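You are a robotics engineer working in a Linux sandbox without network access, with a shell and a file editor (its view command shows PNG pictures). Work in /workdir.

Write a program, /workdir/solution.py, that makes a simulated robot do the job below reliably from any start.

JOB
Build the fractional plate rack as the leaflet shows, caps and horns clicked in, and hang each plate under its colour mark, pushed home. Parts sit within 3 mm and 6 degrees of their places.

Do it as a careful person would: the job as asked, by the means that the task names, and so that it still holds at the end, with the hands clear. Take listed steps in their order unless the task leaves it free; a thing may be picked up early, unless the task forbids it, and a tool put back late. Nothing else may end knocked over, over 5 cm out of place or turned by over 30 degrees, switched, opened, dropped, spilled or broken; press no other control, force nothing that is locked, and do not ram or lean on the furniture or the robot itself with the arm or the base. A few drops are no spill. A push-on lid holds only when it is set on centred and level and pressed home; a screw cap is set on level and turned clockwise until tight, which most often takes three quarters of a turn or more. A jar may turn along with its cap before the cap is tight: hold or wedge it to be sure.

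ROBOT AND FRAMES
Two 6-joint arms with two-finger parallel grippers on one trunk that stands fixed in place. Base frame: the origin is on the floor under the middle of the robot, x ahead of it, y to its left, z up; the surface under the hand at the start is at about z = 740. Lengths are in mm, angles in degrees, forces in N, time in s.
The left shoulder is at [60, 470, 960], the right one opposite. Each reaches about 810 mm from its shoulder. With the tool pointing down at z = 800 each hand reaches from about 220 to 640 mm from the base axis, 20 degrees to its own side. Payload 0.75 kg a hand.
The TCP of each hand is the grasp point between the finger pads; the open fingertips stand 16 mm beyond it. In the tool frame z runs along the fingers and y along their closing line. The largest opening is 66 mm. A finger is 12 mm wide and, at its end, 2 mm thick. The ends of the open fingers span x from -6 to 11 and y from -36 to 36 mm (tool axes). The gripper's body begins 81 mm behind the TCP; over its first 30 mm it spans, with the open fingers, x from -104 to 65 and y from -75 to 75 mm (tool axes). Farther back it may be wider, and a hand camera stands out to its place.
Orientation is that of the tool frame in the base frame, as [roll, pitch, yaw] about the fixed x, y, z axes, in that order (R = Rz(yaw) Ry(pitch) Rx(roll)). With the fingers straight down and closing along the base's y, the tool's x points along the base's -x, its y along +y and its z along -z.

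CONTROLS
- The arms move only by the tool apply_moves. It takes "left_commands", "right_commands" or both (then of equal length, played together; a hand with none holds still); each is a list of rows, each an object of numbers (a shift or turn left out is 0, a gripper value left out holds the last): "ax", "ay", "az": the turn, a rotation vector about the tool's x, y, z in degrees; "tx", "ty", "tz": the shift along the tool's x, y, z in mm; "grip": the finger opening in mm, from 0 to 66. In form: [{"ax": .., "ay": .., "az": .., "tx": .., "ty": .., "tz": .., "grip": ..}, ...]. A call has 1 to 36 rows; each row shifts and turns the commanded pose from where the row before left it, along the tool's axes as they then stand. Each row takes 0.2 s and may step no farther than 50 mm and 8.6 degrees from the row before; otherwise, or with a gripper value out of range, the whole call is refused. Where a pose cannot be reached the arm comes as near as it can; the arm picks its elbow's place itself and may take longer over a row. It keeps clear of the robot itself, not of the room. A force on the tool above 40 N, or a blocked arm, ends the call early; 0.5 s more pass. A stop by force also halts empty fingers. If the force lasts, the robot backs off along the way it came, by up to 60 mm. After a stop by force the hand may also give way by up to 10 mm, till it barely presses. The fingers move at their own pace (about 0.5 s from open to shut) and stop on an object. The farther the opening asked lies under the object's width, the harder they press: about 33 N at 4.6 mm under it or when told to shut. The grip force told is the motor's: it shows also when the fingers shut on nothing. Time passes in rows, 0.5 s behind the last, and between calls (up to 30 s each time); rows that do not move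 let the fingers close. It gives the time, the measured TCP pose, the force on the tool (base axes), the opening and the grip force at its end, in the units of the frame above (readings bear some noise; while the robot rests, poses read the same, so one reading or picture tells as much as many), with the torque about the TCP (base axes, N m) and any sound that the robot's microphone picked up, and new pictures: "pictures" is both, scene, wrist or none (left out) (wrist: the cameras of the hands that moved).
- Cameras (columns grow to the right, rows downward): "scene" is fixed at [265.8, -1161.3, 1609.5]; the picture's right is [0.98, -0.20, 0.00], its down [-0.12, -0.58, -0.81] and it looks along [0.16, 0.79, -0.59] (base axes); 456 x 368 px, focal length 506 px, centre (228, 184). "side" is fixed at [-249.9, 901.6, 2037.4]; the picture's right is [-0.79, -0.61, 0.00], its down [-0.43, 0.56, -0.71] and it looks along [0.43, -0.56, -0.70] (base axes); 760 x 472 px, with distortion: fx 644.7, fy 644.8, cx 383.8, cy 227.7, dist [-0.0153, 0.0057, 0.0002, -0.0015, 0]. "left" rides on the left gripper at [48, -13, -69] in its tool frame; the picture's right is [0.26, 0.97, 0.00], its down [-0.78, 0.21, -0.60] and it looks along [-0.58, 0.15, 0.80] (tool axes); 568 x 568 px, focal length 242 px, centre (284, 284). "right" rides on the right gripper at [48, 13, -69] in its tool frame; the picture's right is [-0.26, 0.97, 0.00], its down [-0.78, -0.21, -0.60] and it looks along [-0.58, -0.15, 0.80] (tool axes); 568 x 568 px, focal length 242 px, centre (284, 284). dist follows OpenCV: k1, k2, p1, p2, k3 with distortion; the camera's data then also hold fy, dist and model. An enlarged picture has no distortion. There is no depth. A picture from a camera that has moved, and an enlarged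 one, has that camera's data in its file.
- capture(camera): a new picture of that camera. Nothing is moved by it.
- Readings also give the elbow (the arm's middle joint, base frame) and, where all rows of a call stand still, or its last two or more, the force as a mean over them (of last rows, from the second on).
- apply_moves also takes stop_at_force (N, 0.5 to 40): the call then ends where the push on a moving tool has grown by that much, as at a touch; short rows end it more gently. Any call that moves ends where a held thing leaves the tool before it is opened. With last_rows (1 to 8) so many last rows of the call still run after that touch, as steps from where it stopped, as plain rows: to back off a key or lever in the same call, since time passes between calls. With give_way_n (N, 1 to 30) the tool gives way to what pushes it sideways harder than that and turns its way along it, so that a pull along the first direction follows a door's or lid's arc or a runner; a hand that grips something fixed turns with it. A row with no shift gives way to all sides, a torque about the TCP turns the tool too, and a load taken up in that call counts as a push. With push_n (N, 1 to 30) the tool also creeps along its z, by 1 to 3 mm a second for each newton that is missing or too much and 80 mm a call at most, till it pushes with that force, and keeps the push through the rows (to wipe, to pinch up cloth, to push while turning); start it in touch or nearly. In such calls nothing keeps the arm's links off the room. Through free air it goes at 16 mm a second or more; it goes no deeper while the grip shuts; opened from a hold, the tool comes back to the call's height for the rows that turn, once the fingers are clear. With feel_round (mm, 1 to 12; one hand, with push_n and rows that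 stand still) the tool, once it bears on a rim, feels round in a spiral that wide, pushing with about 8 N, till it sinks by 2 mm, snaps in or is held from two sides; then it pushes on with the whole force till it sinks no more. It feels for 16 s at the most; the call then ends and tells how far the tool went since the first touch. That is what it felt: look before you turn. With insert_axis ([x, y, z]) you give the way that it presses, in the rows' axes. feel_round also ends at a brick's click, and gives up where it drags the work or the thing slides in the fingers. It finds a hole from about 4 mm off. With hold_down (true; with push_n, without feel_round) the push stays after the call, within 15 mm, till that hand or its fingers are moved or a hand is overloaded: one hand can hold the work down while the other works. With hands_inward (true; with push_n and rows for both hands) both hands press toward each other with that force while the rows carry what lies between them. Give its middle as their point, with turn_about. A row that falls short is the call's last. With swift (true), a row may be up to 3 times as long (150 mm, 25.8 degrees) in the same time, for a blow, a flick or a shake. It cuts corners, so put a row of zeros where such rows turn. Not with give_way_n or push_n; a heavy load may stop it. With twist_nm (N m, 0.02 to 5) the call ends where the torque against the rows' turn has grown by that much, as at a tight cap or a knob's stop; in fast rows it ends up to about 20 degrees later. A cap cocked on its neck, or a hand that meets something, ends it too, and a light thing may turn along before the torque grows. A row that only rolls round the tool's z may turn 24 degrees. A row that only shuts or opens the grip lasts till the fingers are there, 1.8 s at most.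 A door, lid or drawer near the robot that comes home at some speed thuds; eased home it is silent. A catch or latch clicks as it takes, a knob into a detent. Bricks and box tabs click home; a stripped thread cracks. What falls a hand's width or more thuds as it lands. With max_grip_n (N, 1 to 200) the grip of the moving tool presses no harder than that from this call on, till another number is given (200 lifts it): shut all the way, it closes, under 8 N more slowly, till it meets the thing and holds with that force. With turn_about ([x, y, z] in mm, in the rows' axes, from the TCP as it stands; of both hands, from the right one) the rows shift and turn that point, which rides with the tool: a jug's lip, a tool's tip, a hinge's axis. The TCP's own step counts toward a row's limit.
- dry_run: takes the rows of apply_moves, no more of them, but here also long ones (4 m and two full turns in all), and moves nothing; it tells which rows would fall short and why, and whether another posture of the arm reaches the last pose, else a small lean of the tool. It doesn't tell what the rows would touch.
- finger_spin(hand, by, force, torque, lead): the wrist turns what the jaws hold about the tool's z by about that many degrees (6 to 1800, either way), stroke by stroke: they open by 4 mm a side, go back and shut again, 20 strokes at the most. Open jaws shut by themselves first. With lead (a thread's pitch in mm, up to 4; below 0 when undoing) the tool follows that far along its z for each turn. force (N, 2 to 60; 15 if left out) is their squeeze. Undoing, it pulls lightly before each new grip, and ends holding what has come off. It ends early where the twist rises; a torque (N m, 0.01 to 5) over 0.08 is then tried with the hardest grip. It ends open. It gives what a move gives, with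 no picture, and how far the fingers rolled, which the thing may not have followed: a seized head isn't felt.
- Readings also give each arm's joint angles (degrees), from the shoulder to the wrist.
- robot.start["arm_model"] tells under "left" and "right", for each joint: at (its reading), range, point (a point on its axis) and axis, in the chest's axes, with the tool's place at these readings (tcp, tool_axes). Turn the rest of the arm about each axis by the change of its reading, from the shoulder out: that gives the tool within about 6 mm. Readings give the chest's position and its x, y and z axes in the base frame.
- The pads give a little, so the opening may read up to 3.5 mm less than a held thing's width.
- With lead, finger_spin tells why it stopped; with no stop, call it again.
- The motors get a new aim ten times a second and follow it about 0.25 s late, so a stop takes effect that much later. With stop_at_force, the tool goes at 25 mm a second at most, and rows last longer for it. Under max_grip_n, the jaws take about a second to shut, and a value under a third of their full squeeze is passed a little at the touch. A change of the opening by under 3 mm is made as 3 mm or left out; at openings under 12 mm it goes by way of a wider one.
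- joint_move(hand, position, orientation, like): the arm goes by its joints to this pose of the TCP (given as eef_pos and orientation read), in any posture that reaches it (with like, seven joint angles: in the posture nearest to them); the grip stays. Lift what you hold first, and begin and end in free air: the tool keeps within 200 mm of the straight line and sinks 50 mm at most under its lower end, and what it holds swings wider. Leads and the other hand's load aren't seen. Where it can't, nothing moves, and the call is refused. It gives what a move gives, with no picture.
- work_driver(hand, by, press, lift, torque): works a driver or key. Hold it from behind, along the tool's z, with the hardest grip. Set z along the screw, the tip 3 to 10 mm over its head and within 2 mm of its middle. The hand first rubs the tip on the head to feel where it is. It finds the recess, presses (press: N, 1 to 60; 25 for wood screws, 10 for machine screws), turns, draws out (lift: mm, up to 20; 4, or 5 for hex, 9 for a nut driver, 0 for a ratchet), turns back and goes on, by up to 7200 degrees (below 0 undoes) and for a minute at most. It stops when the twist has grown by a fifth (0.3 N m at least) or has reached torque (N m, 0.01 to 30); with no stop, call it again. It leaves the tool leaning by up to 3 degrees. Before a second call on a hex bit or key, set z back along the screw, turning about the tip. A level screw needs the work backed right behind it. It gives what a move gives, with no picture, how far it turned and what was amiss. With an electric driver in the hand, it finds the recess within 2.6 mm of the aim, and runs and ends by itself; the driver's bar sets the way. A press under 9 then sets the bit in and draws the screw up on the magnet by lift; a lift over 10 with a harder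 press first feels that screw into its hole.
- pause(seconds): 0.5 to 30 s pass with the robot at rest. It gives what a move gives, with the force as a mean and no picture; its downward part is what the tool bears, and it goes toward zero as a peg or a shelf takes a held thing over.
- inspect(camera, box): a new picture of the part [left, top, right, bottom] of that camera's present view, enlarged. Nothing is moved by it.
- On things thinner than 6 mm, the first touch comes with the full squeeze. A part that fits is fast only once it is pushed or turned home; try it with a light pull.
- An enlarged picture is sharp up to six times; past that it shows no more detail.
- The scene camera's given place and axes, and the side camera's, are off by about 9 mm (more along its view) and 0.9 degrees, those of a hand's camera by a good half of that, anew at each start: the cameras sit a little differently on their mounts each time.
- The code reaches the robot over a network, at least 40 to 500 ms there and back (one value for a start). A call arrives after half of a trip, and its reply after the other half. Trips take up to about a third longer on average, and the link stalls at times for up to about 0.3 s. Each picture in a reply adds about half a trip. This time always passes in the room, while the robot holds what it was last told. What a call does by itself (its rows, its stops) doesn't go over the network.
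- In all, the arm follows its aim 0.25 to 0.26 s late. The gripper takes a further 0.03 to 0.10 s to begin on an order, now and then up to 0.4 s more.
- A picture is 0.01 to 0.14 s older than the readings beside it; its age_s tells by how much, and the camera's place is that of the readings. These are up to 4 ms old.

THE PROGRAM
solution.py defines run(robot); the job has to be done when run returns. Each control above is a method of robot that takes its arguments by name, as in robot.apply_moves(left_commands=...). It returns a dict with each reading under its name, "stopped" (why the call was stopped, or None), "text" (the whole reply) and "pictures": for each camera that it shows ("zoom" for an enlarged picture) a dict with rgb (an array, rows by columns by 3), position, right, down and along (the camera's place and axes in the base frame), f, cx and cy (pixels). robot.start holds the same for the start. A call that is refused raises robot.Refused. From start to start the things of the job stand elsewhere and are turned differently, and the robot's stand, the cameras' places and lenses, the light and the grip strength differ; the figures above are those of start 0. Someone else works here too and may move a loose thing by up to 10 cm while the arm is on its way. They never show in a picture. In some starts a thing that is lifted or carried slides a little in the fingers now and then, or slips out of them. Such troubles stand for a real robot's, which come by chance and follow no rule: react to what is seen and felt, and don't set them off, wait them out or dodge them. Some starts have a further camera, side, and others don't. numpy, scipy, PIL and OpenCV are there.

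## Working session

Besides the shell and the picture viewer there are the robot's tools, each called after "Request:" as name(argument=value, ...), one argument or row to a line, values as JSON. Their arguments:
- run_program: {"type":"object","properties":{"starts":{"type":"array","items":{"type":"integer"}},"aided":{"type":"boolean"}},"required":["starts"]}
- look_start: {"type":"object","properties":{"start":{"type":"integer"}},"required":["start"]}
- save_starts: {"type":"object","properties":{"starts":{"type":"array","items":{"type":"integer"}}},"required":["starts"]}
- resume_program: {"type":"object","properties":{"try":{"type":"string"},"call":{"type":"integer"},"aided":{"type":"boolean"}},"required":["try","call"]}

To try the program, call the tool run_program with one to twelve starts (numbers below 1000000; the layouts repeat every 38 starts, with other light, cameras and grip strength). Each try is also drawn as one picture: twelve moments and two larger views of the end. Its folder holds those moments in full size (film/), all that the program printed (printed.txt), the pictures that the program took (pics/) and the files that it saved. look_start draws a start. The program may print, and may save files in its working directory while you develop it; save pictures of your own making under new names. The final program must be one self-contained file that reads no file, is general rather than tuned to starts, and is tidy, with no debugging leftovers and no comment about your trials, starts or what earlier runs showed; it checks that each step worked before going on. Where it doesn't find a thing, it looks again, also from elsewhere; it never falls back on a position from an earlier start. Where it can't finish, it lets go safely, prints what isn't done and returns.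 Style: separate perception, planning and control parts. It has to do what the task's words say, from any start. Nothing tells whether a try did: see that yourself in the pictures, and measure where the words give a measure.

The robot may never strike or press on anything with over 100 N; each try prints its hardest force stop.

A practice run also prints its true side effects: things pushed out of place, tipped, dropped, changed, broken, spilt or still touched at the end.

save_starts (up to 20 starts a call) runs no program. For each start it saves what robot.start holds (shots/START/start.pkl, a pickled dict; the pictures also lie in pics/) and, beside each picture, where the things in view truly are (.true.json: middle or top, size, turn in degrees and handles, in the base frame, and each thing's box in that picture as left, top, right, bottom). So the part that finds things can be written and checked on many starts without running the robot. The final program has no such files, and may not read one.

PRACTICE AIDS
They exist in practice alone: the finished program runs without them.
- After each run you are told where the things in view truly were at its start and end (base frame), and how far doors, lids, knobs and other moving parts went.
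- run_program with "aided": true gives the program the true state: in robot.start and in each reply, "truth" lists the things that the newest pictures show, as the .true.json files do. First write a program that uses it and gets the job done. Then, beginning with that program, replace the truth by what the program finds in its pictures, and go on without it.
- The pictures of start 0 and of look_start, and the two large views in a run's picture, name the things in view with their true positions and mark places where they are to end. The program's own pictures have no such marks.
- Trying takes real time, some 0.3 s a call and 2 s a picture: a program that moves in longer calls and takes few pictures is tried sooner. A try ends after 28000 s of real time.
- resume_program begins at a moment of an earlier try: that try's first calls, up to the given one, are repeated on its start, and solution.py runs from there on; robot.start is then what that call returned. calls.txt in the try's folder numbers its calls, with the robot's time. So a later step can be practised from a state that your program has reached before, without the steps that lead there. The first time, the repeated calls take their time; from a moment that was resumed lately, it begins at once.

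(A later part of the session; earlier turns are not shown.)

```bash
cd /workdir; dev/sm 39; dev/sm 40
```

```text
228 gr0.7w8.0;234 
DROP bumper after 77;!the bumper slip;246 s[(0.81,429,[-74,-323,35])];246 gr0.6w8.0;279 gr0.2w8.0;285 
DROP bumper after 67;!the bumper slip;291 s[(0.78,193,[-39,-391,38])];291 gr0.2w8.0;324 gr0.2w8.0;330 
DROP bumper after 67;!the bumper slip;348 s[(0.89,348,[2,-269,35])];348 gr0.1w8.0;380 gl0.1w4.0;386 
DROP orange after 63;!the orange slip;392 s[(0.79,248,[-76,265,48])];392 gl0.1w4.0;434 gl0.4w4.0;440 
DROP orange after 81;!the orange slip;446 s[(0.74,494,[-3,264,48])];446 gl0.4w4.0;477 gl0.5w4.0;!the orange is no longer where it was;486 s[(0.7,563,[-39,384,47])];486 gl0.5w4.0;492 
DROP orange after 45;!the orange slip;504 s[(0.59,324,[31,384,47]),(0.6,291,[-101,464,52])];508 s[(0.83,177,[34,385,46])];508 gl1.1w4.0;540 gl6.9w4.0;546 
DROP orange after 45;!the orange slip;552 s[(0.76,277,[34,387,47])];552 gl0.8w4.0;583 gl0.5w6.0;589 
DROP teal after 45;!the teal slip;603 s[];615 s[(0.69,736,[-38,313,57])];627 s[(0.66,603,[-39,313,58])];639 s[];653 s[(0.7,666,[-39,313,58])];653 gl0.5w6.0;685 gl0.5w6.0;691 
DROP teal after 81;!the teal slip;705 s[(0.67,716,[-39,377,45])];719 s[(0.66,724,[-39,377,46])];731 s[(0.66,648,[-35,372,40])];741 s[(0.72,618,[-39,377,45])];741 gl0.6w6.0;774 gl0.7w6.0;780 
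DROP teal after 99;!the teal slip;786 s[(0.74,266,[68,267,50])];786 gl0.8w6.0;818 gl5.4w22.8;825 
DROP teal after 62;!the teal slip;841 s[(0.7,278,[-39,382,45]),(0.68,553,[-38,382,45])];855 s[(0.65,384,[-38,382,45]),(0.67,682,[-39,382,46])];859 s[(0.72,351,[-37,375,41])];859 gl5.4w22.8;870 gr4.8w6.0;903 gl3.1w10.0;909 
DROP white after 45;!the white slip;921 s[(0.88,145,[314,117,48])];921 gl4.0w10.0;!the white is out of reach;964 s[(0.78,260,[34,266,55])];964 gl4.6w10.0;970 
DROP white after 81;!the white slip;982 s[(0.81,722,[136,264,8])];982 gl4.2w26.8;993 gr0.9w10.0;1026 === REVIEW 5;

240 gr0.6w8.0;246 
DROP bumper after 28;!the bumper slip;252 s[(0.79,373,[-75,-392,39])];252 gr0.6w8.0;289 gr0.2w8.0;295 
DROP bumper after 66;!the bumper slip;307 s[(0.88,543,[-104,-229,4])];307 gr0.2w8.0;342 gr9.6w10.399999999999999;349 
DROP bumper after 29;!the bumper slip;355 s[(0.92,643,[-110,-225,5])];355 gr4.3w10.399999999999999;365 gl2.3w8.0;401 gl0.1w4.0;407 
DROP orange after 99;!the orange slip;419 s[(0.82,578,[-48,270,45])];419 gl0.4w4.0;451 gl0.5w4.0;457 
DROP orange after 45;!the orange slip;467 s[(0.61,500,[-40,385,49])];471 s[(0.84,308,[-39,385,47])];471 gl0.5w4.0;502 gl0.6w4.0;509 
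DROP orange after 45;!the orange slip;519 s[(0.61,500,[-40,386,48])];523 s[(0.82,308,[-39,386,47])];523 gl0.9w4.0;553 gl6.4w18.8;560 
DROP orange after 98;!the orange slip;572 s[(0.83,293,[-99,247,25])];572 gl3.4w18.8;!the fingers did not close on the orange;585 s[(0.76,678,[-101,237,22])];585 gl3.6w18.8;595 gr1.0w4.0;629 gl0.5w6.0;635 
DROP teal after 81;!the teal slip;647 s[(0.75,656,[-2,254,45])];647 gl0.5w6.0;680 gl0.6w6.0;686 
DROP teal after 99;!the teal slip;698 s[(0.78,812,[-20,374,72])];698 gl0.6w6.0;730 gl4.4w22.8;737 
DROP teal after 81;!the teal slip;751 s[(0.69,408,[-15,229,43])];766 s[(0.65,547,[-14,229,43])];778 s[(0.69,429,[-14,230,42])];788 s[(0.71,459,[-13,228,43])];788 gl2.2w6.0;828 gl5.3w22.8;835 
DROP teal after 63;!the teal slip;841 s[(0.84,158,[-19,362,71])];841 gl5.0w22.8;852 gr4.9w6.0;884 gl2.6w10.0;890 
DROP white after 45;!the white slip;896 s[(0.74,208,[33,265,54])];896 gl2.7w10.0;932 gl4.7w10.0;938 
DROP white after 45;!the white slip;952 s[(0.63,297,[-88,-132,43])];962 s[(0.82,680,[0,466,52])];962 gl9.3w10.0;!there is no free way for the left arm;!there is no free way for the left arm;!there is no free way for the left arm;!there is no free way for the left arm;!there is no free way for the left arm;!there is no free way for the left arm;!there is no free way for the left arm;Stopped white plate 2 could not be 
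```

```bash
cd /workdir && cp -r parts parts_v5 && wc -l parts/* && cat parts/20_models.py
```

```text
   267 parts/10_geometry.py
   179 parts/20_models.py
   378 parts/30_perception.py
   199 parts/35_sight.py
   187 parts/40_arm.py
   194 parts/50_control.py
   467 parts/60_planning.py
   232 parts/70_handling.py
   474 parts/80_job.py
  2577 total


# ======================================================================================
# Models of the kit and of the gripper
#
# The kit's frame lies on the table under the middle of the panel's seat: x points away from
# the robot, y along the panel, z up.  Every part has its own x along that x when it is built in.
# ======================================================================================

TABLE_Z = 740.0
TABLE_COLOUR = (165, 140, 100)
GREY, BLACK, STEEL = (72, 72, 72), (28, 28, 30), (125, 125, 125)
PLYWOOD, RED, PAPER, GRIPPER_GREY = (185, 165, 110), (170, 45, 45), (205, 205, 200), (50, 52, 56)

BASE_TOP, POST_TOP, POST_Y, POST_HALF = 12.0, 112.5, 167.0, 11.5
PANEL_HALF, PANEL_HEIGHT, PANEL_FACE = 170.0, 100.0, -6.0
PANEL_PACKED = (105.0, 0.0, 6.0)
HOLE_HEIGHT, HOLE_PITCH, HOLE_RADIUS = 56.3, 112.0, 9.5
HORN_RADIUS, HORN_LENGTH, PEG_LENGTH = 23.7, 52.5, 11.6
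CAP_HEIGHT, CAP_TOP = 15.0, 4.0
Ring = namedtuple('Ring', 'radius bore thickness chamfer colour')
RINGS = {'bumper': Ring(35.0, 24.6, 8.0, 1.2, (45, 45, 50)), 'orange': Ring(44.0, 25.2, 4.0, 0.6, (190, 90, 35)),
         'teal': Ring(48.0, 25.2, 6.0, 0.6, (52, 108, 104)), 'white': Ring(52.0, 25.2, 10.0, 0.6, (195, 195, 195))}
ROUND = ('horn', *RINGS)
MARKS = {'orange': HOLE_PITCH, 'teal': 0.0, 'white': -HOLE_PITCH}
SIDES = (-1, 1)


class Board(Hull):
    """The panel's board, with its holes."""

    def depth(self, points):
        holes = [np.hypot(points[..., 1] - y, points[..., 2] - HOLE_HEIGHT) - HOLE_RADIUS for y in MARKS.values()]
        return np.min([super().depth(points), *holes], axis=0)


def panel_solids():
    solids = [Board([*product((PANEL_FACE, -PANEL_FACE), (-PANEL_HALF, PANEL_HALF), (0, PANEL_HEIGHT))], PLYWOOD)]
    for colour, y in MARKS.items():
        solids.append(block([PANEL_FACE - 0.1, y - 30, PANEL_HEIGHT - 7.2], [PANEL_FACE, y + 30, PANEL_HEIGHT],
                            RINGS[colour].colour))
        solids.append(Turned([(PANEL_FACE - 0.01, 0), (PANEL_FACE - 0.01, HOLE_RADIUS), (PANEL_FACE, 0)], [],
                             PLYWOOD, (y, HOLE_HEIGHT)))
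    return solids


def cap_solids():
    """The origin is at the middle of the cap's underside, which comes to lie on the post."""
    return [block([-15.1, -10.5, 0], [15.1, 10.5, CAP_TOP], RED, 1.0)] + [
        block([s * 12.5, -10.5, CAP_TOP - CAP_HEIGHT], [s * 15.1, 10.5, 0], RED, 0.6) for s in SIDES]


def horn_solids():
    """The origin is at the middle of the horn's body; the peg points along x."""
    nose, back, tip = -HORN_LENGTH / 2, HORN_LENGTH / 2, HORN_LENGTH / 2 + PEG_LENGTH
    profile = [(nose, 0), (nose, 21.0), (nose + 4.9, HORN_RADIUS), (back, HORN_RADIUS), (back, 8.9),
               (tip - 2.1, 8.9), (tip, 6.8), (tip, 0)]
    cores = [(nose, nose + 4.9, 0, 21.0), (nose + 4.9, back, 0, HORN_RADIUS), (back, tip - 2.1, 0, 8.9)]
    return [Turned(profile, cores, BLACK)]


def ring_solids(radius, bore, thickness, chamfer, colour):
    face, rim = thickness / 2, thickness / 2 - chamfer
    front = [(-rim, bore), (-face, bore + chamfer), (-face, radius - chamfer), (-rim, radius)]
    return [Turned(front + [(-x, r) for x, r in front[::-1]],
                   [(-face, face, bore + chamfer, radius - chamfer), (-rim, rim, bore, radius)], colour)]


SOLIDS = {'panel': panel_solids(), 'cap': cap_solids(), 'horn': horn_solids(),
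          **{kind: ring_solids(*size) for kind, size in RINGS.items()}}
SKINS = {kind: np.vstack([solid.skin(10) for solid in solids]) for kind, solids in SOLIDS.items()}
LIFTS = {'panel': 45.0, 'cap': 45.0, 'horn': 60.0, 'bumper': 80.0, 'orange': 112.0, 'teal': 112.0, 'white': 112.0}
WEIGHTS = {'panel': 2.5, 'cap': 0.1, 'horn': 1.0, 'bumper': 0.2, 'orange': 1.2, 'teal': 2.4, 'white': 4.9}


class Part(Body):
    """A loose part.

    `firm`: it is held in its place, so cameras can take their bearings from it.
    `built`: it is in its seat on the rack.
    `missed`: the places at which a hand has reached for it in vain.
    """

    def __init__(self, kind, where, firm=False):
        super().__init__(kind, SOLIDS[kind], where)
        self.firm, self.built, self.missed = firm, False, []


def base_solids():
    solids = [block([-85, -190, 0], [35, 190, BASE_TOP], GREY, 1.5)]
    flange = ((11.5, BASE_TOP), (11.5, POST_TOP), (8.3, POST_TOP), (6.5, POST_TOP - 8), (6.5, BASE_TOP))
    for end in SIDES:
        solids.append(block([-11.5, end * 171, BASE_TOP], [11.5, end * 176, POST_TOP], GREY, 0.7))
        solids += [Hull([(s * x, end * y, z) for y in (158, 171) for x, z in flange], GREY, 0.5) for s in SIDES]
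    return solids


def packed_kit(frame):
    """The fixtures, and the parts that come packed in them, for a kit whose frame is given."""
    def part(kind, *position):
        return Part(kind, frame @ pose(position), firm=kind != 'panel')

    fixtures = [Body('base', base_solids(), frame)]
    parts = [part('panel', *PANEL_PACKED)] + [part('horn', 85.6, -240.9 - 80 * k, 26.5) for k in range(3)]
    clips = [block([105 + s * 6.7, y - 10, 0], [105 + s * 10, y + 10, 22], GREY, traced=False)
             for s in SIDES for y in (-110, 110)]
    fixtures.append(Body('holder', clips, frame))
    rails = [block([66, -240.9 - 80 * k + s * 16.7, 0], [105, -240.9 - 80 * k + s * 20.7, 7], STEEL, traced=False)
             for s in SIDES for k in range(3)]
    fixtures.append(Body('cradle', [block([60.1, -432.7, 0], [110.5, -208.3, 1.3], STEEL, 0.5), *rails], frame))
    for y, kinds in ((262.9, ('orange', 'teal', 'orange', 'white', 'teal')),
                     (382.9, ('teal', 'orange', 'white', 'orange', 'teal')), (-392.3, ('bumper',) * 3)):
        solids = [block([-91, y - 36.5, 0], [36 * len(kinds) - 95, y + 36.5, 3.3], STEEL, 0.5)]
        for slot, kind in enumerate(kinds):
            x, radius, thickness = 36 * slot - 75, RINGS[kind].radius, RINGS[kind].thickness
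            parts.append(part(kind, x, y, radius + 3.9))
            solids += [block([x + s * (thickness / 2 + 0.7), y - 31.3, 3.3],
                             [x + s * (thickness / 2 + 3.7), y + 31.3, 28.5], STEEL, 0.5) for s in SIDES]
        fixtures.append(Body('stand', solids, frame))
    return fixtures, parts


def leaflet_solids():
    """The board leans back on its easel; the origin is on the table under the middle of its lower edge."""
    return [Hull([(x + depth, y, z) for x, z in ((0, 7), (150, 263.5)) for depth in (0, 2) for y in (-210, 210)], PAPER),
            Hull([(x, y, z) for x, z in ((4, 0), (170, 0), (120, 200)) for y in (-195, 195)], PAPER, traced=False)]


class Scene:
    """What is known to stand on the table.  Beyond the plates' stands other people's things may stand."""

    LEFT_END = 460.0

    def __init__(self, frame):
        self.fixtures, self.parts = packed_kit(frame)
        self.base, self.panel, self.frame = self.fixtures[0], self.parts[0], frame
        self.bystanders = []
        self.keep_out = Body('keep out', [block([-250, self.LEFT_END, 0], [350, 1200, 180], GREY)], frame)

    def rack(self):
        return [self.base] + [part for part in self.parts if part.built]

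    def bodies(self, *left_out):
        return [body for body in self.fixtures + self.parts + self.bystanders if body not in left_out]

    def obstacles(self, *left_out):
        return self.bodies(*left_out) + [self.keep_out]

    def landmarks(self):
        return self.fixtures + [part for part in self.parts if part.firm]

    def has_room(self, part):
        """Whether a part can lie where it does without reaching far into the table or into what stands fast."""
        points = apply(part.pose, SKINS[part.kind])
        depths = [solid.depth(apply(inverse(body.pose), points)).max()
                  for body in self.fixtures + self.bystanders for solid in body.solids]
        return max(TABLE_Z - points[:, 2].min(), *depths) < 12


TIP, TIP_HALF = np.array([3.7, 0.0, 16.0]), 4.75
FINGER = ((-1.07, -0.34, 15.8), (8.43, 0, 16.5), (-1.07, 1.0, 15.8), (8.43, 1.35, 16.5),
          (-21.3, 5.3, -40), (-21.3, 6, -40), (19.0, 6.2, -40), (19.7, 26.5, -40))
CARRIAGE = [(x, y, z) for x, z in ((-23, -55), (-23, -82), (31, -82), (31, -52), (25, -35), (-15, -35))
            for y in (-1, 24)]
HAND_BODY = [Hull([(x, y, z) for x in (-18, 22) for y in (-75, 75) for z in (-81, -104)]
                  + [(x, y, z) for x in (-34, 36) for y in (-22, 22) for z in (-94, -108)], GRIPPER_GREY, traced=False),
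             block([-34, -33, -225], [42, 33, -108], GRIPPER_GREY, traced=False),
             Hull([(x, y, z) for x, z in ((-34, -132), (-80, -135), (-119, -116), (-106, -88), (-34, -108))
                   for y in (-24, 24)], GRIPPER_GREY, traced=False)]


def finger_solids(corners, opening, traced):
    return [Hull([(x, s * (y + opening / 2), z) for x, y, z in corners], GRIPPER_GREY, traced=traced)
            for s in SIDES]


def hand_solids(opening):
    """The gripper in the tool's frame; only the fingers have edges that are looked for."""
    return finger_solids(FINGER, opening, True) + finger_solids(CARRIAGE, opening, False) + HAND_BODY
```

```bash
cd /workdir && cat parts/60_planning.py
```

```text
# ======================================================================================
# Planning: grasps, presses, lookouts and routes that are within reach and touch nothing else
# ======================================================================================

APPROACH_PLAY, RELEASE_PLAY, STANDOFF = 18.0, 8.0, 40.0

# `tool`: in the part's frame.  `cost` counts where the part is to be seated, `passing` where it is only passed on.
# `shut`: the grasp that this one becomes if the closing fingers swing the part round.
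# `shallow`: the fingers get so little of the part that they go on till they touch what it lies on.
Grasp = namedtuple('Grasp', 'tool width depth cost passing shut shallow', defaults=[None, False])
Place = namedtuple('Place', 'pose way_in taking sides seat', defaults=[False, tuple(SHOULDERS), True])
Transfer = namedtuple('Transfer', 'cost arm grasp tools')
NO_TRANSFER = Transfer(np.inf, None, None, None)


def place_of(part):
    """Where a part is picked up.  The panel and the caps may lie far off, so they are drawn inward as they rise."""
    inward = unit(min((shoulder - part.position for shoulder in SHOULDERS.values()), key=np.linalg.norm))
    slant = inward * {'panel': [0, 0.7, 0], 'cap': [0.5, 0.5, 0]}.get(part.kind, 0)
    return Place(part.pose, -LIFTS[part.kind] * (EZ + slant), taking=True, seat=False)


def pointing(tip, along, across):
    """The tool's pose with its fingertips at a point, given its z and roughly its y."""
    along = unit(along)
    across = unit(across - (across @ along) * along)
    axes = np.c_[np.cross(across, along), across, along]
    return pose(tip - axes @ TIP, axes)


def leaning(*turns):
    """Straight down, turned by some degrees about each of some axes in turn."""
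    along = -EZ
    for axis, degrees in turns:
        along = rot(axis * degrees * DEG) @ along
    return along


def panel_grasps():
    """The panel is put in by a pinch on its top; one that has fallen over is picked up by a hole and its end."""
    for y, lean, skew, s in product((-30, -15, 0, 15, 30), range(-50, 51, 10), range(0, -21, -5), SIDES):
        tool, shut = (pointing([0, y, PANEL_HEIGHT - 20], leaning((EY, each), (EX, lean)), s * EX)
                      for each in (skew, max(skew, -5)))
        cost = (-skew / 7.5) ** 2.5
        yield Grasp(tool, 12, 30, cost, cost, Grasp(shut, 12, 30, 0, 0))
    width = PANEL_HALF - HOLE_PITCH - HOLE_RADIUS + 0.5
    for face, end, lean, s in product(SIDES, SIDES, range(-20, 21, 10), SIDES):
        tip = [face * 0.5, end * (PANEL_HALF - width / 2), HOLE_HEIGHT]
        yield Grasp(pointing(tip, rot(lean * DEG * EY) @ (face * EX), s * EY), width, 12, np.inf, 10 + (lean / 15) ** 2)


def cap_grasps():
    """Only a pinch on its legs and from above can seat a cap; the others serve to turn it over."""
    leans = [*product(range(-50, 51, 5), range(-10, 11, 5)), *product((-160, -135, -110, -80, 80, 110, 135, 160), [0])]
    for (across, width), (lean, skew), s in product(((EX, 30.2), (EY, 21)), leans, SIDES):
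        along = leaning((np.cross(across, EZ), skew), (across, lean))
        seats = width > 30 and abs(lean) <= 50
        yield Grasp(pointing(-4 * EZ if seats else 2 * along - 2 * EZ, along, s * across), width, 12 if seats else 20,
                    (lean / 40) ** 2 + (skew / 8) ** 2 if seats else np.inf, (skew / 8) ** 2 + (width < 30))


def horn_grasps():
    """A horn is pushed in best from behind its nose, and passed on best from near its peg."""
    for x, lean, s in product((-12, -4, 4, 14), (-90, -60, -30, *range(0, 71, 10)), SIDES):
        along = leaning((EY, -lean))
        yield Grasp(pointing(x * EX + 4 * along, along, s * EY), 2 * HORN_RADIUS, 32,
                    ((70 - lean) / 30) ** 2 + abs(x + 8) / 50 if lean >= 0 else np.inf, (14 - x) / 5 + max(lean, 0) / 40)


def ring_grasps(radius, bore, thickness, *_):
    """A ring is hung by a pinch on its faces; one that lies flat or leans on something is picked up by its wall."""
    deepest = bore + 2.5 + 0.2 * (radius - bore)
    for lean in (-40, -20, 0, 20, 40):
        tool = pointing((deepest + TIP_HALF * abs(np.sin(lean * DEG))) * EZ, leaning((EX, lean)), EX)
        cost = (lean / (2.5 * (radius - bore))) ** 2
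        yield Grasp(tool, thickness, radius - deepest + 4, cost, cost)
    for (skew, lean), s in product(((-10, 0), (10, 0), *product([0], range(-60, 61, 15))), SIDES):
        tip = [thickness / 2 - 1.2 - TIP_HALF * abs(np.sin(lean * DEG)), 0, (radius + bore) / 2]
        yield Grasp(pointing(tip, rot(np.array([0, skew, lean]) * DEG) @ EX, s * EZ), radius - bore, thickness + 6,
                    np.inf, 3 + abs(skew) / 5 + (lean / 20) ** 2, shallow=True)


def touches(spots, direction, straightness):
    """The (cost, pose) of the tool in which its shut fingertips press in a direction on some (cost, point) spots."""
    tools = []
    for lean, roll, spin in product(range(0, 81, 10), range(-60, 61, 15), range(0, 360, 45)):
        along = leaning((EY, -lean), (EX, roll))
        off_line = np.arccos(np.clip(along @ direction, -1, 1)) / DEG
        if off_line < 62:
            shape = pointing(np.zeros(3), along, rot(along * spin * DEG) @ np.cross(along, EX + 1e-3 * EZ))
            corners = apply(shape, np.r_[FINGER[:4], FINGER[:4] * np.array([1, -1, 1])])
            shape = shifted(shape, -np.average(corners, axis=0, weights=np.exp(2 * corners @ direction)))
            tools += [(cost + (off_line / straightness) ** 2, shifted(shape, point)) for cost, point in spots]
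    return tools


def touches_along_horn(face):
    """The (cost, pose) of the tool in which its shut fingertips, just above a horn, press on a ring's face."""
    return [((roll / 25) ** 2 + ((lean - 40) / 15) ** 2, face @ pose(rotation=rot(roll * DEG * EX))
             @ pointing([-1, 0, HORN_RADIUS + 4.5], leaning((EY, -lean)), s * EX))
            for roll in range(-45, 46, 15) for lean in (30, 35, 40, 45) for s in SIDES]


def turns_of(kind):
    """The turns that leave a part looking the same."""
    flips = [np.eye(3)] if kind in ('panel', 'horn') else [np.eye(3), rot(np.pi * EZ)]
    spins = range(0, 360, 10) if kind in ROUND else [0]
    return [pose(rotation=flip @ rot(spin * DEG * EX)) for flip in flips for spin in spins]


GRASPS = {'panel': list(panel_grasps()), 'cap': list(cap_grasps()), 'horn': list(horn_grasps()),
          **{kind: list(ring_grasps(*ring)) for kind, ring in RINGS.items()}}
TURNS = {kind: turns_of(kind) for kind in SOLIDS}
FINGER_SKIN = np.vstack([finger_solids(FINGER, 0, False)[1].skin(5), finger_solids(CARRIAGE, 0, False)[1].skin(10)])
BODY_SKIN = np.vstack([solid.skin(12) for solid in HAND_BODY])
CAMERA_SKIN = block([-11, -11, -22], [11, 11, 1], GRIPPER_GREY).skin(8)


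def most_alike(kind, goal, near):
    """Of the poses that look like the goal, the one that is turned least from another."""
    goal = max((goal @ turn for turn in TURNS[kind]), key=lambda alike: np.trace(alike[:3, :3].T @ near[:3, :3]))
    return goal @ pose(rotation=rot(EX * rotvec(inverse(goal) @ near)[0])) if kind in ROUND else goal


def pinched(kind, grasp, hold):
    """A part's pose in the tool's frame, shifted to where the shut fingers must have it."""
    slid = hold @ inverse(most_alike(kind, inverse(grasp.tool), hold))
    return shifted(hold, ((TIP - apply(slid, TIP)) @ slid[:3, 1]) * slid[:3, 1])


def has_slid(kind, hold, before):
    """Whether a part lies in the hand far from where it lay before."""
    way = difference(hold, most_alike(kind, before, hold))
    return np.linalg.norm(way[:3]) > 8 or np.linalg.norm(way[3:]) > 12 * DEG


def approach(grasp, tool):
    return [backed(tool, back) for back in (0, grasp.depth, grasp.depth + STANDOFF)]


def pivoting(kind, where, tool):
    """The cost of the torque with which a part's weight turns it between the fingertips."""
    lever = apply(where, SOLIDS[kind][0].centre) - apply(tool, TIP)
    return (np.cross(lever, WEIGHTS[kind] * EZ) @ tool[:3, 1] / 70) ** 2


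def hand_cloud(arm, opening, load=None):
    """Points on the hand, and on a load given as (kind, hold), with the room that each should have."""
    finger = FINGER_SKIN + EY * opening / 2
    points = np.vstack([finger, finger * [1, -1, 1], BODY_SKIN, apply(arm.mount, CAMERA_SKIN)])
    margins = np.clip(2.5 + 0.1 * (TIP[2] - points[:, 2]), 0, 8)
    if load:
        skin = apply(load[1], SKINS[load[0]])
        points, margins = np.r_[points, skin], np.r_[margins, np.full(len(skin), 4.0)]
    return points, margins


class Obstacles:
    """Some bodies, and the table or another floor."""

    def __init__(self, bodies, floor=TABLE_Z):
        self.floor = floor
        self.solids = [(inverse(body.pose), solid) for body in bodies for solid in body.solids]
        corners = [apply(body.pose, solid.corners) for body in bodies for solid in body.solids]
        self.low, self.high = np.array([c.min(0) for c in corners]), np.array([c.max(0) for c in corners])

    def room(self, tool, cloud, scale=1.0):
        """The least share of its margin that any point of a cloud keeps; 1 if all keep all of it."""
        points, margins = apply(tool, cloud[0]), scale * cloud[1]
        share = min(((points[:, 2] - self.floor) / margins).min(), 1.0)
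        low, high = points - margins[:, None], points + margins[:, None]
        for k in np.nonzero(((self.low < high.max(0)) & (self.high > low.min(0))).all(1))[0]:
            near = ((self.low[k] < high) & (self.high[k] > low)).all(1)
            if near.any():
                frame, solid = self.solids[k]
                share = min(share, (-solid.depth(apply(frame, points[near])) / margins[near]).min())
        return share

    def crowding(self, tools, cloud, scale=1.0):
        """The cost of the tightest of some poses of a cloud."""
        share = 1.0
        for tool in tools:
            share = min(share, self.room(tool, cloud, scale))
            if share < 0.3:
                return np.inf
        return 12 * (1 - share) ** 2


def strain(arm, *tools):
    """The cost of the worst of some poses of the tool; infinite beyond reach or near a joint's limit.

    Poses like those in which the arm has had a mishap cost more.
    """
    worst = 0.0
    for tool in tools:
        q = arm.calibration.joints(tool) if tool[2, 2] < 0.2 else None
        if q is None:
            return np.inf
        wrist = tool[:3, 3] - WRIST_TO_TCP * tool[:3, 2]
        if np.hypot(*(wrist - SHOULDERS[arm.side])[:2]) < 170 or wrist[2] < 1130 - 1.4 * wrist[0]:
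            return np.inf
        if min(wrist[0], tool[0, 3]) < 330 and meets_trunk(arm.side, q):
            return np.inf
        waist, shoulder, elbow, roll, pitch, spin = q / DEG
        if not (abs(waist) < 100 and -90 < shoulder < 68.5 and 24 < elbow < 155 and abs(roll) < 140
                and 14 < pitch < 110 and abs(spin) < 160):
            return np.inf
        mishaps = sum(np.exp(-np.sum((difference(tool, other) / sigmas(50, 20)) ** 2)) for other in arm.mishaps)
        nearness = np.maximum([(shoulder - 64) / 3, (65 - elbow) / 20, (35 - pitch) / 12], 0)
        worst = max(worst, nearness @ nearness + (roll / 90) ** 2 + (spin / 130) ** 4 + 4 * mishaps)
    return worst


def arm_spheres(arm, q, bare):
    """Spheres that hold an arm, and unless it is taken `bare`, its fingers and its load."""
    tool, elbow = arm.calibration.tool(q), elbow_of(arm.side, q)
    wrist = tool[:3, 3] - WRIST_TO_TCP * tool[:3, 2]
    spheres = [(*point, 45) for point in (*np.linspace(SHOULDERS[arm.side], elbow, 5), *np.linspace(elbow, wrist, 6))]
    spheres += [(*apply(tool, point), radius) for point, radius in (
        ((0, 0, -145), 50), ((-75, 0, -108), 40), ((50, 0, -80), 30), ((0, 0, -55), 38),
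        *(((0, y, -92), 35) for y in (-45, 0, 45)))]
    if not bare:
        spheres += [(*apply(tool, point), 40) for point in ((0, 0, -5), (0, -35, -55), (0, 35, -55))]
        if arm.held:
            spheres += [(*point, 15) for point in apply(tool @ arm.hold, SKINS[arm.held.kind][::8])]
    return np.array(spheres)


def arms_gap(arm, postures, other, q, bare=False):
    """The least distance between one arm in any of some postures and the other arm."""
    mine, theirs = np.vstack([arm_spheres(arm, posture, bare) for posture in postures]), arm_spheres(other, q, bare)
    return (np.linalg.norm(mine[:, None, :3] - theirs[:, :3], axis=2) - mine[:, 3:] - theirs[:, 3]).min()


def closeness(arm, tools, other, q):
    """The cost of how near an arm comes, in some poses of its tool, to another that works at the same spot."""
    gap = arms_gap(arm, [arm.calibration.joints(tool) for tool in tools], other, q, bare=True)
    return np.inf if gap < 20 else (max(60 - gap, 0) / 25) ** 2


def cheapest(options, extra_cost, limit=np.inf):
    """The (cost, option) that is cheapest once a further cost, dearer to work out, is added."""
    best = (np.inf, None)
    for cost, option in sorted(options, key=lambda pair: pair[0]):
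        if cost >= min(best[0], limit):
            break
        best = min(best, (cost + extra_cost(option), option), key=lambda pair: pair[0])
    return best


class Planner:
    ARMS_GAP = 35.0

    def __init__(self, scene, arms):
        self.scene, self.arms = scene, arms

    def transfer(self, part, places, holds=None):
        """The best of some (arm, grasp) holds for a part at each of some Places, with the tool's poses there."""
        rest = self.scene.obstacles(part)
        others, around = Obstacles(rest), [Obstacles(rest + [part.at(place.pose)]) for place in places]

        def options(arm, grasp, place):
            for turn in TURNS[part.kind]:
                tool = place.pose @ turn @ (grasp.shut if grasp.shut and not place.taking else grasp).tool
                cost = strain(arm, tool, shifted(tool, -place.way_in), backed(tool, grasp.depth + STANDOFF))
                outward = max(tool[1, 2] * np.sign(SHOULDERS[arm.side][1]), 0)
                yield cost + pivoting(part.kind, place.pose, tool) + (outward / 0.3) ** 2, tool

        def crowding(arm, grasp, place, obstacles, tool):
            ways_in = [shifted(tool, -share * place.way_in) for share in (0, 0.5, 1)]
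            opening = min(grasp.width + (APPROACH_PLAY if place.taking else RELEASE_PLAY), 66)
            return (obstacles.crowding(approach(grasp, tool), hand_cloud(arm, opening))
                    + others.crowding(ways_in, hand_cloud(arm, grasp.width)))

        ways = []
        for arm, grasp in holds or product(self.arms.values(), GRASPS[part.kind]):
            cost = grasp.cost if places[-1].seat else grasp.passing
            if cost < np.inf and all(arm.side in place.sides for place in places):
                choices = [list(options(arm, grasp, place)) for place in places]
                ways.append((cost + sum(min(cost for cost, _ in each) for each in choices), cost, arm, grasp, choices))
        best = NO_TRANSFER
        for bound, cost, arm, grasp, choices in sorted(ways, key=lambda way: way[0]):
            if bound >= best.cost:
                break
            tools = []
            for place, each, obstacles in zip(places, choices, around):
                extra, tool = cheapest(each, partial(crowding, arm, grasp, place, obstacles), best.cost - cost)
                cost, tools = cost + extra, tools + [tool]
                if cost >= best.cost:
                    break
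            else:
                best = Transfer(cost, arm, grasp, tools)
        return best

    def picking(self, parts, place):
        """Which of some parts to pick up, and how, so that it can be brought to a Place or else be passed on."""
        def direct(part):
            return self.transfer(part, [place_of(part), place])

        def relayed(part):
            plan = self.transfer(part, [place_of(part)])
            if part.kind != 'cap' or not plan.arm:
                return plan
            return self.stopover(part, place, lambda stop: self.transfer(part, [place_of(part), stop]))[1]

        for way in (direct, relayed):
            plan, part = min(((way(part), part) for part in parts), key=lambda pair: pair[0].cost)
            if plan.arm:
                return part, plan
        raise Trouble(f'the {parts[0].kind} is out of reach')

    def placing(self, arm, place):
        """How an arm can bring its load to a Place, as it lies in the hand or else as it nearly lies there."""
        lying = arm.grasp._replace(tool=inverse(arm.hold))
        plan = self.transfer(arm.held, [place], [(arm, lying)])
        if plan.arm or has_slid(arm.held.kind, arm.hold, inverse(arm.grasp.tool)):
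            return plan
        return self.transfer(arm.held, [place], [(arm, arm.grasp)])

    def _takings(self, giver, taker, place):
        """The (cost, grasp, pose in the giver's frame) in which one hand can take the other's load on to a Place.

        The panel may also be taken just to be handed back.
        """
        part, hand = giver.held, Obstacles([giver.hand.at(np.eye(4))], floor=-np.inf)
        for grasp in GRASPS[part.kind]:
            handed_back = part.kind == 'panel' and grasp.cost == np.inf
            onward = 10 + grasp.passing if handed_back else self.transfer(part, [place], [(taker, grasp)]).cost
            shut, wide = (hand_cloud(taker, min(grasp.width + play, 66)) for play in (0, APPROACH_PLAY))
            for tool in (giver.hold @ turn @ grasp.tool for turn in TURNS[part.kind]):
                if onward < np.inf and (tool[2, 2] < 0.3 or np.linalg.norm(tool[:3, 3]) > 200):
                    yield (onward + hand.crowding([tool], shut, 2) + hand.crowding(approach(grasp, tool), wide, 2.5),
                           grasp, tool)

    def handover(self, giver, taker, place):
        """The tool's pose in which one arm can offer its load, and how the other takes it from there to a Place."""
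        part, toward = giver.held, np.sign(SHOULDERS[taker.side][1])
        takings = sorted(self._takings(giver, taker, place), key=lambda taking: taking[0])[:120]
        around, options = Obstacles(self.scene.obstacles(part)), []
        for lean, yaw, spin in product((0, 25, 50, 75), (0, 30) if part.kind in ROUND else (60, 90), range(0, 360, 30)):
            along = leaning((EX, toward * lean), (EZ, -toward * yaw))
            offer = pointing(np.zeros(3), along, rot(along * spin * DEG) @ np.cross(along, EY + 1e-3 * EX))
            offer = shifted(offer, [370, 0, TABLE_Z + 210] - apply(offer @ giver.hold, part.solids[0].centre))
            giving = strain(giver, offer, backed(offer, 70)) + pivoting(part.kind, offer @ giver.hold, offer)
            for cost, grasp, tool in takings * int(giving < np.inf):
                tools = approach(grasp, offer @ tool)
                cost += giving + strain(taker, *tools[::2]) + pivoting(part.kind, offer @ giver.hold, tools[0])
                options.append((cost, (offer, grasp, tools)))

        def hindrance(option):
            offer, grasp, tools = option
            return (closeness(taker, tools, giver, giver.calibration.joints(offer))
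                    + around.crowding(tools, hand_cloud(taker, 66), 4))

        cost, best = cheapest(options, hindrance)
        if best is None:
            raise Trouble(f'the {part.kind} cannot be passed to the other hand')
        return best[0], Transfer(cost, taker, best[1], best[2][:1])

    def stops(self, part):
        """The free Places on the table where a part can be put down."""
        around, skin = Obstacles(self.scene.obstacles(part)), SKINS[part.kind]
        for x, y, rest in product((340, 300), (-60, 0, 60), resting_poses(part.kind)):
            where = on_table(x, y, 0) @ rest
            if around.room(shifted(where, 21 * EZ), (skin, np.full(len(skin), 20.0))) == 1:
                yield Place(where, -LIFTS[part.kind] * EZ, seat=False)

    def stopover(self, part, place, bringing):
        """A Place on the table from which a part can be taken anew to another, and the plan that brings it there."""
        options = []
        for stop in self.stops(part):
            plan = bringing(stop)
            onward = self.transfer(part, [place_of(part.at(stop.pose)), place]) if plan.arm else NO_TRANSFER
            options += [(plan.cost + onward.cost, stop, plan)] if onward.arm else []
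            if len(options) == 6:
                break
        return min(options, key=lambda option: option[0], default=(np.inf, None, NO_TRANSFER))[1:]

    def press(self, body, where, tools, way_in, busy=None):
        """The cost, the arm and the best of some (cost, pose) of the tool to press a body to where it belongs.

        A `busy` arm stays where it is.
        """
        direction, arms = unit(way_in), [arm for arm in self.arms.values() if arm is not busy]
        obstacles = Obstacles(self.scene.obstacles(body) + ([busy.hand] if busy else []))
        pressed = Obstacles([body.at(where)])
        options = [(cost + strain(arm, tool, shifted(tool, -way_in)), (arm, tool))
                   for (cost, tool), arm in product(tools, arms)]

        def crowding(option):
            arm, tool = option
            tools, cloud = [shifted(tool, -share * way_in) for share in (0.05, 0.5, 1)], hand_cloud(arm, 0)
            cost = closeness(arm, tools, busy, busy.q) if busy else 0
            return cost if cost == np.inf else (cost + obstacles.crowding(tools, cloud)
                                                + pressed.crowding([shifted(tool, -3.5 * direction)], cloud))

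        return cheapest(options, crowding)

    def lookout(self, arm, points, busy, postures, distances):
        """The joint angles from which an arm's camera sees some points past the busy arm in its postures."""
        middle, obstacles = points.mean(0), Obstacles(self.scene.obstacles())
        cloud, sideways = hand_cloud(arm, 66), np.sign(SHOULDERS[arm.side][1])
        gaze = unit(arm.eye[:3, 2] + EZ)
        tools = []
        for far, turn, rise, roll in product(distances, (0, 20, 40, 60), (15, 30, 45), (-90, -45, 0, 45, 90)):
            away = rot(-sideways * turn * DEG * EZ) @ rot(rise * DEG * EY) @ -EX
            upright = pointing(np.zeros(3), -away, np.cross(-away, -EZ))[:3, :3]
            axes = rot(roll * DEG * away) @ upright @ rot(np.cross(gaze, EZ))
            tools.append((0.5, pose(middle + far * away - axes @ arm.eye[:3, 3], axes)))

        def cost(tool):
            away = (tool @ arm.eye)[:3, 3] - middle
            far = np.linalg.norm(away)
            return (strain(arm, tool) + (max(far - distances[0], 0) / 110) ** 2 + (max(distances[0] - far, 0) / 40) ** 2
                    + (np.arccos(-away[0] / far) / (55 * DEG)) ** 4)

        def hindrance(tool):
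            q, camera = arm.calibration.joints(tool), tool @ arm.eye
            local = apply(inverse(camera), points)
            if (abs(local[:, :2]) > local[:, 2:]).any() or arms_gap(busy, postures, arm, q) < self.ARMS_GAP + 15:
                return np.inf
            if min(arms_gap(busy, postures[:1], arm, way) for way in sampled([arm.q, q], 15 * DEG)) < self.ARMS_GAP:
                return np.inf
            hands = [Body('hand', hand_solids(66), tool), busy.hand.at(busy.calibration.tool(postures[-1]))]
            sight = points - camera[:3, 3]
            hidden = cast(hands, camera[:3, 3], unit(sight))[0] < np.linalg.norm(sight, axis=1)
            return 8 * hidden.mean() + (np.inf if obstacles.room(tool, cloud, 4) < 1 else 0)

        tool = cheapest([(move + cost(tool), tool) for move, tool in [(0, arm.tool), *tools]], hindrance)[1]
        return None if tool is None else arm.calibration.joints(tool)

    def route(self, arm, goal, grip=None, busy=None):
        """The corners of a free joint path to a posture: straight there, or by way of a raised arm."""
        obstacles = Obstacles(self.scene.obstacles(arm.held) + ([busy.hand] if busy else []))
        cloud = hand_cloud(arm, min(arm.opening, 66 if grip is None else grip), arm.held and (arm.held.kind, arm.hold))
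        ends = np.array([apply(arm.calibration.tool(q), TIP) for q in (arm.q, goal)])

        def room(corners):
            share = min(arms_gap(arm, sampled(corners), busy, busy.q, bare=True) / 25, 1.0) if busy else 1.0
            for tool in map(arm.calibration.tool, sampled(corners)):
                from_ends = np.linalg.norm(ends - apply(tool, TIP), axis=1)
                if from_ends[0] > 8 or np.linalg.norm(difference(tool, arm.tool)[3:]) > 4 * DEG:
                    share = min(share, obstacles.room(tool, cloud, np.clip(0.3 + from_ends.min() / 20, 0, 3.5)))
                if share < 0:
                    break
            return share

        def lifts(q):
            tool = arm.calibration.tool(q)
            inward = unit((SHOULDERS[arm.side] - tool[:3, 3]) * [1, 1, 0])
            shifts = [height * (EZ + share * inward) for height, share in ((40, 0.4), (90, 0.4), (100, 0), (170, 0.3))]
            shifts += [-120 * tool[:3, 2], 60 * EZ + 130 * inward]
            ways = [(np.linalg.norm(shift), shifted(tool, shift)) for shift in shifts]
            return [(0, q), (200, q - 20 * DEG * np.eye(6)[1])] + [
                (far, arm.calibration.joints(way)) for far, way in ways if strain(arm, way) < np.inf]

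        best = (0.0, None)
        for (_, first), (_, last) in sorted(product(lifts(arm.q), lifts(goal)), key=lambda ends: ends[0][0] + ends[1][0]):
            corners = [arm.q, first, last, goal]
            best = max(best, (room(corners), corners), key=lambda pair: pair[0])
            if best[0] == 1:
                break
        if best[0] < 0.4:
            raise Trouble(f'there is no free way for the {arm.side} arm')
        return best[1]
```

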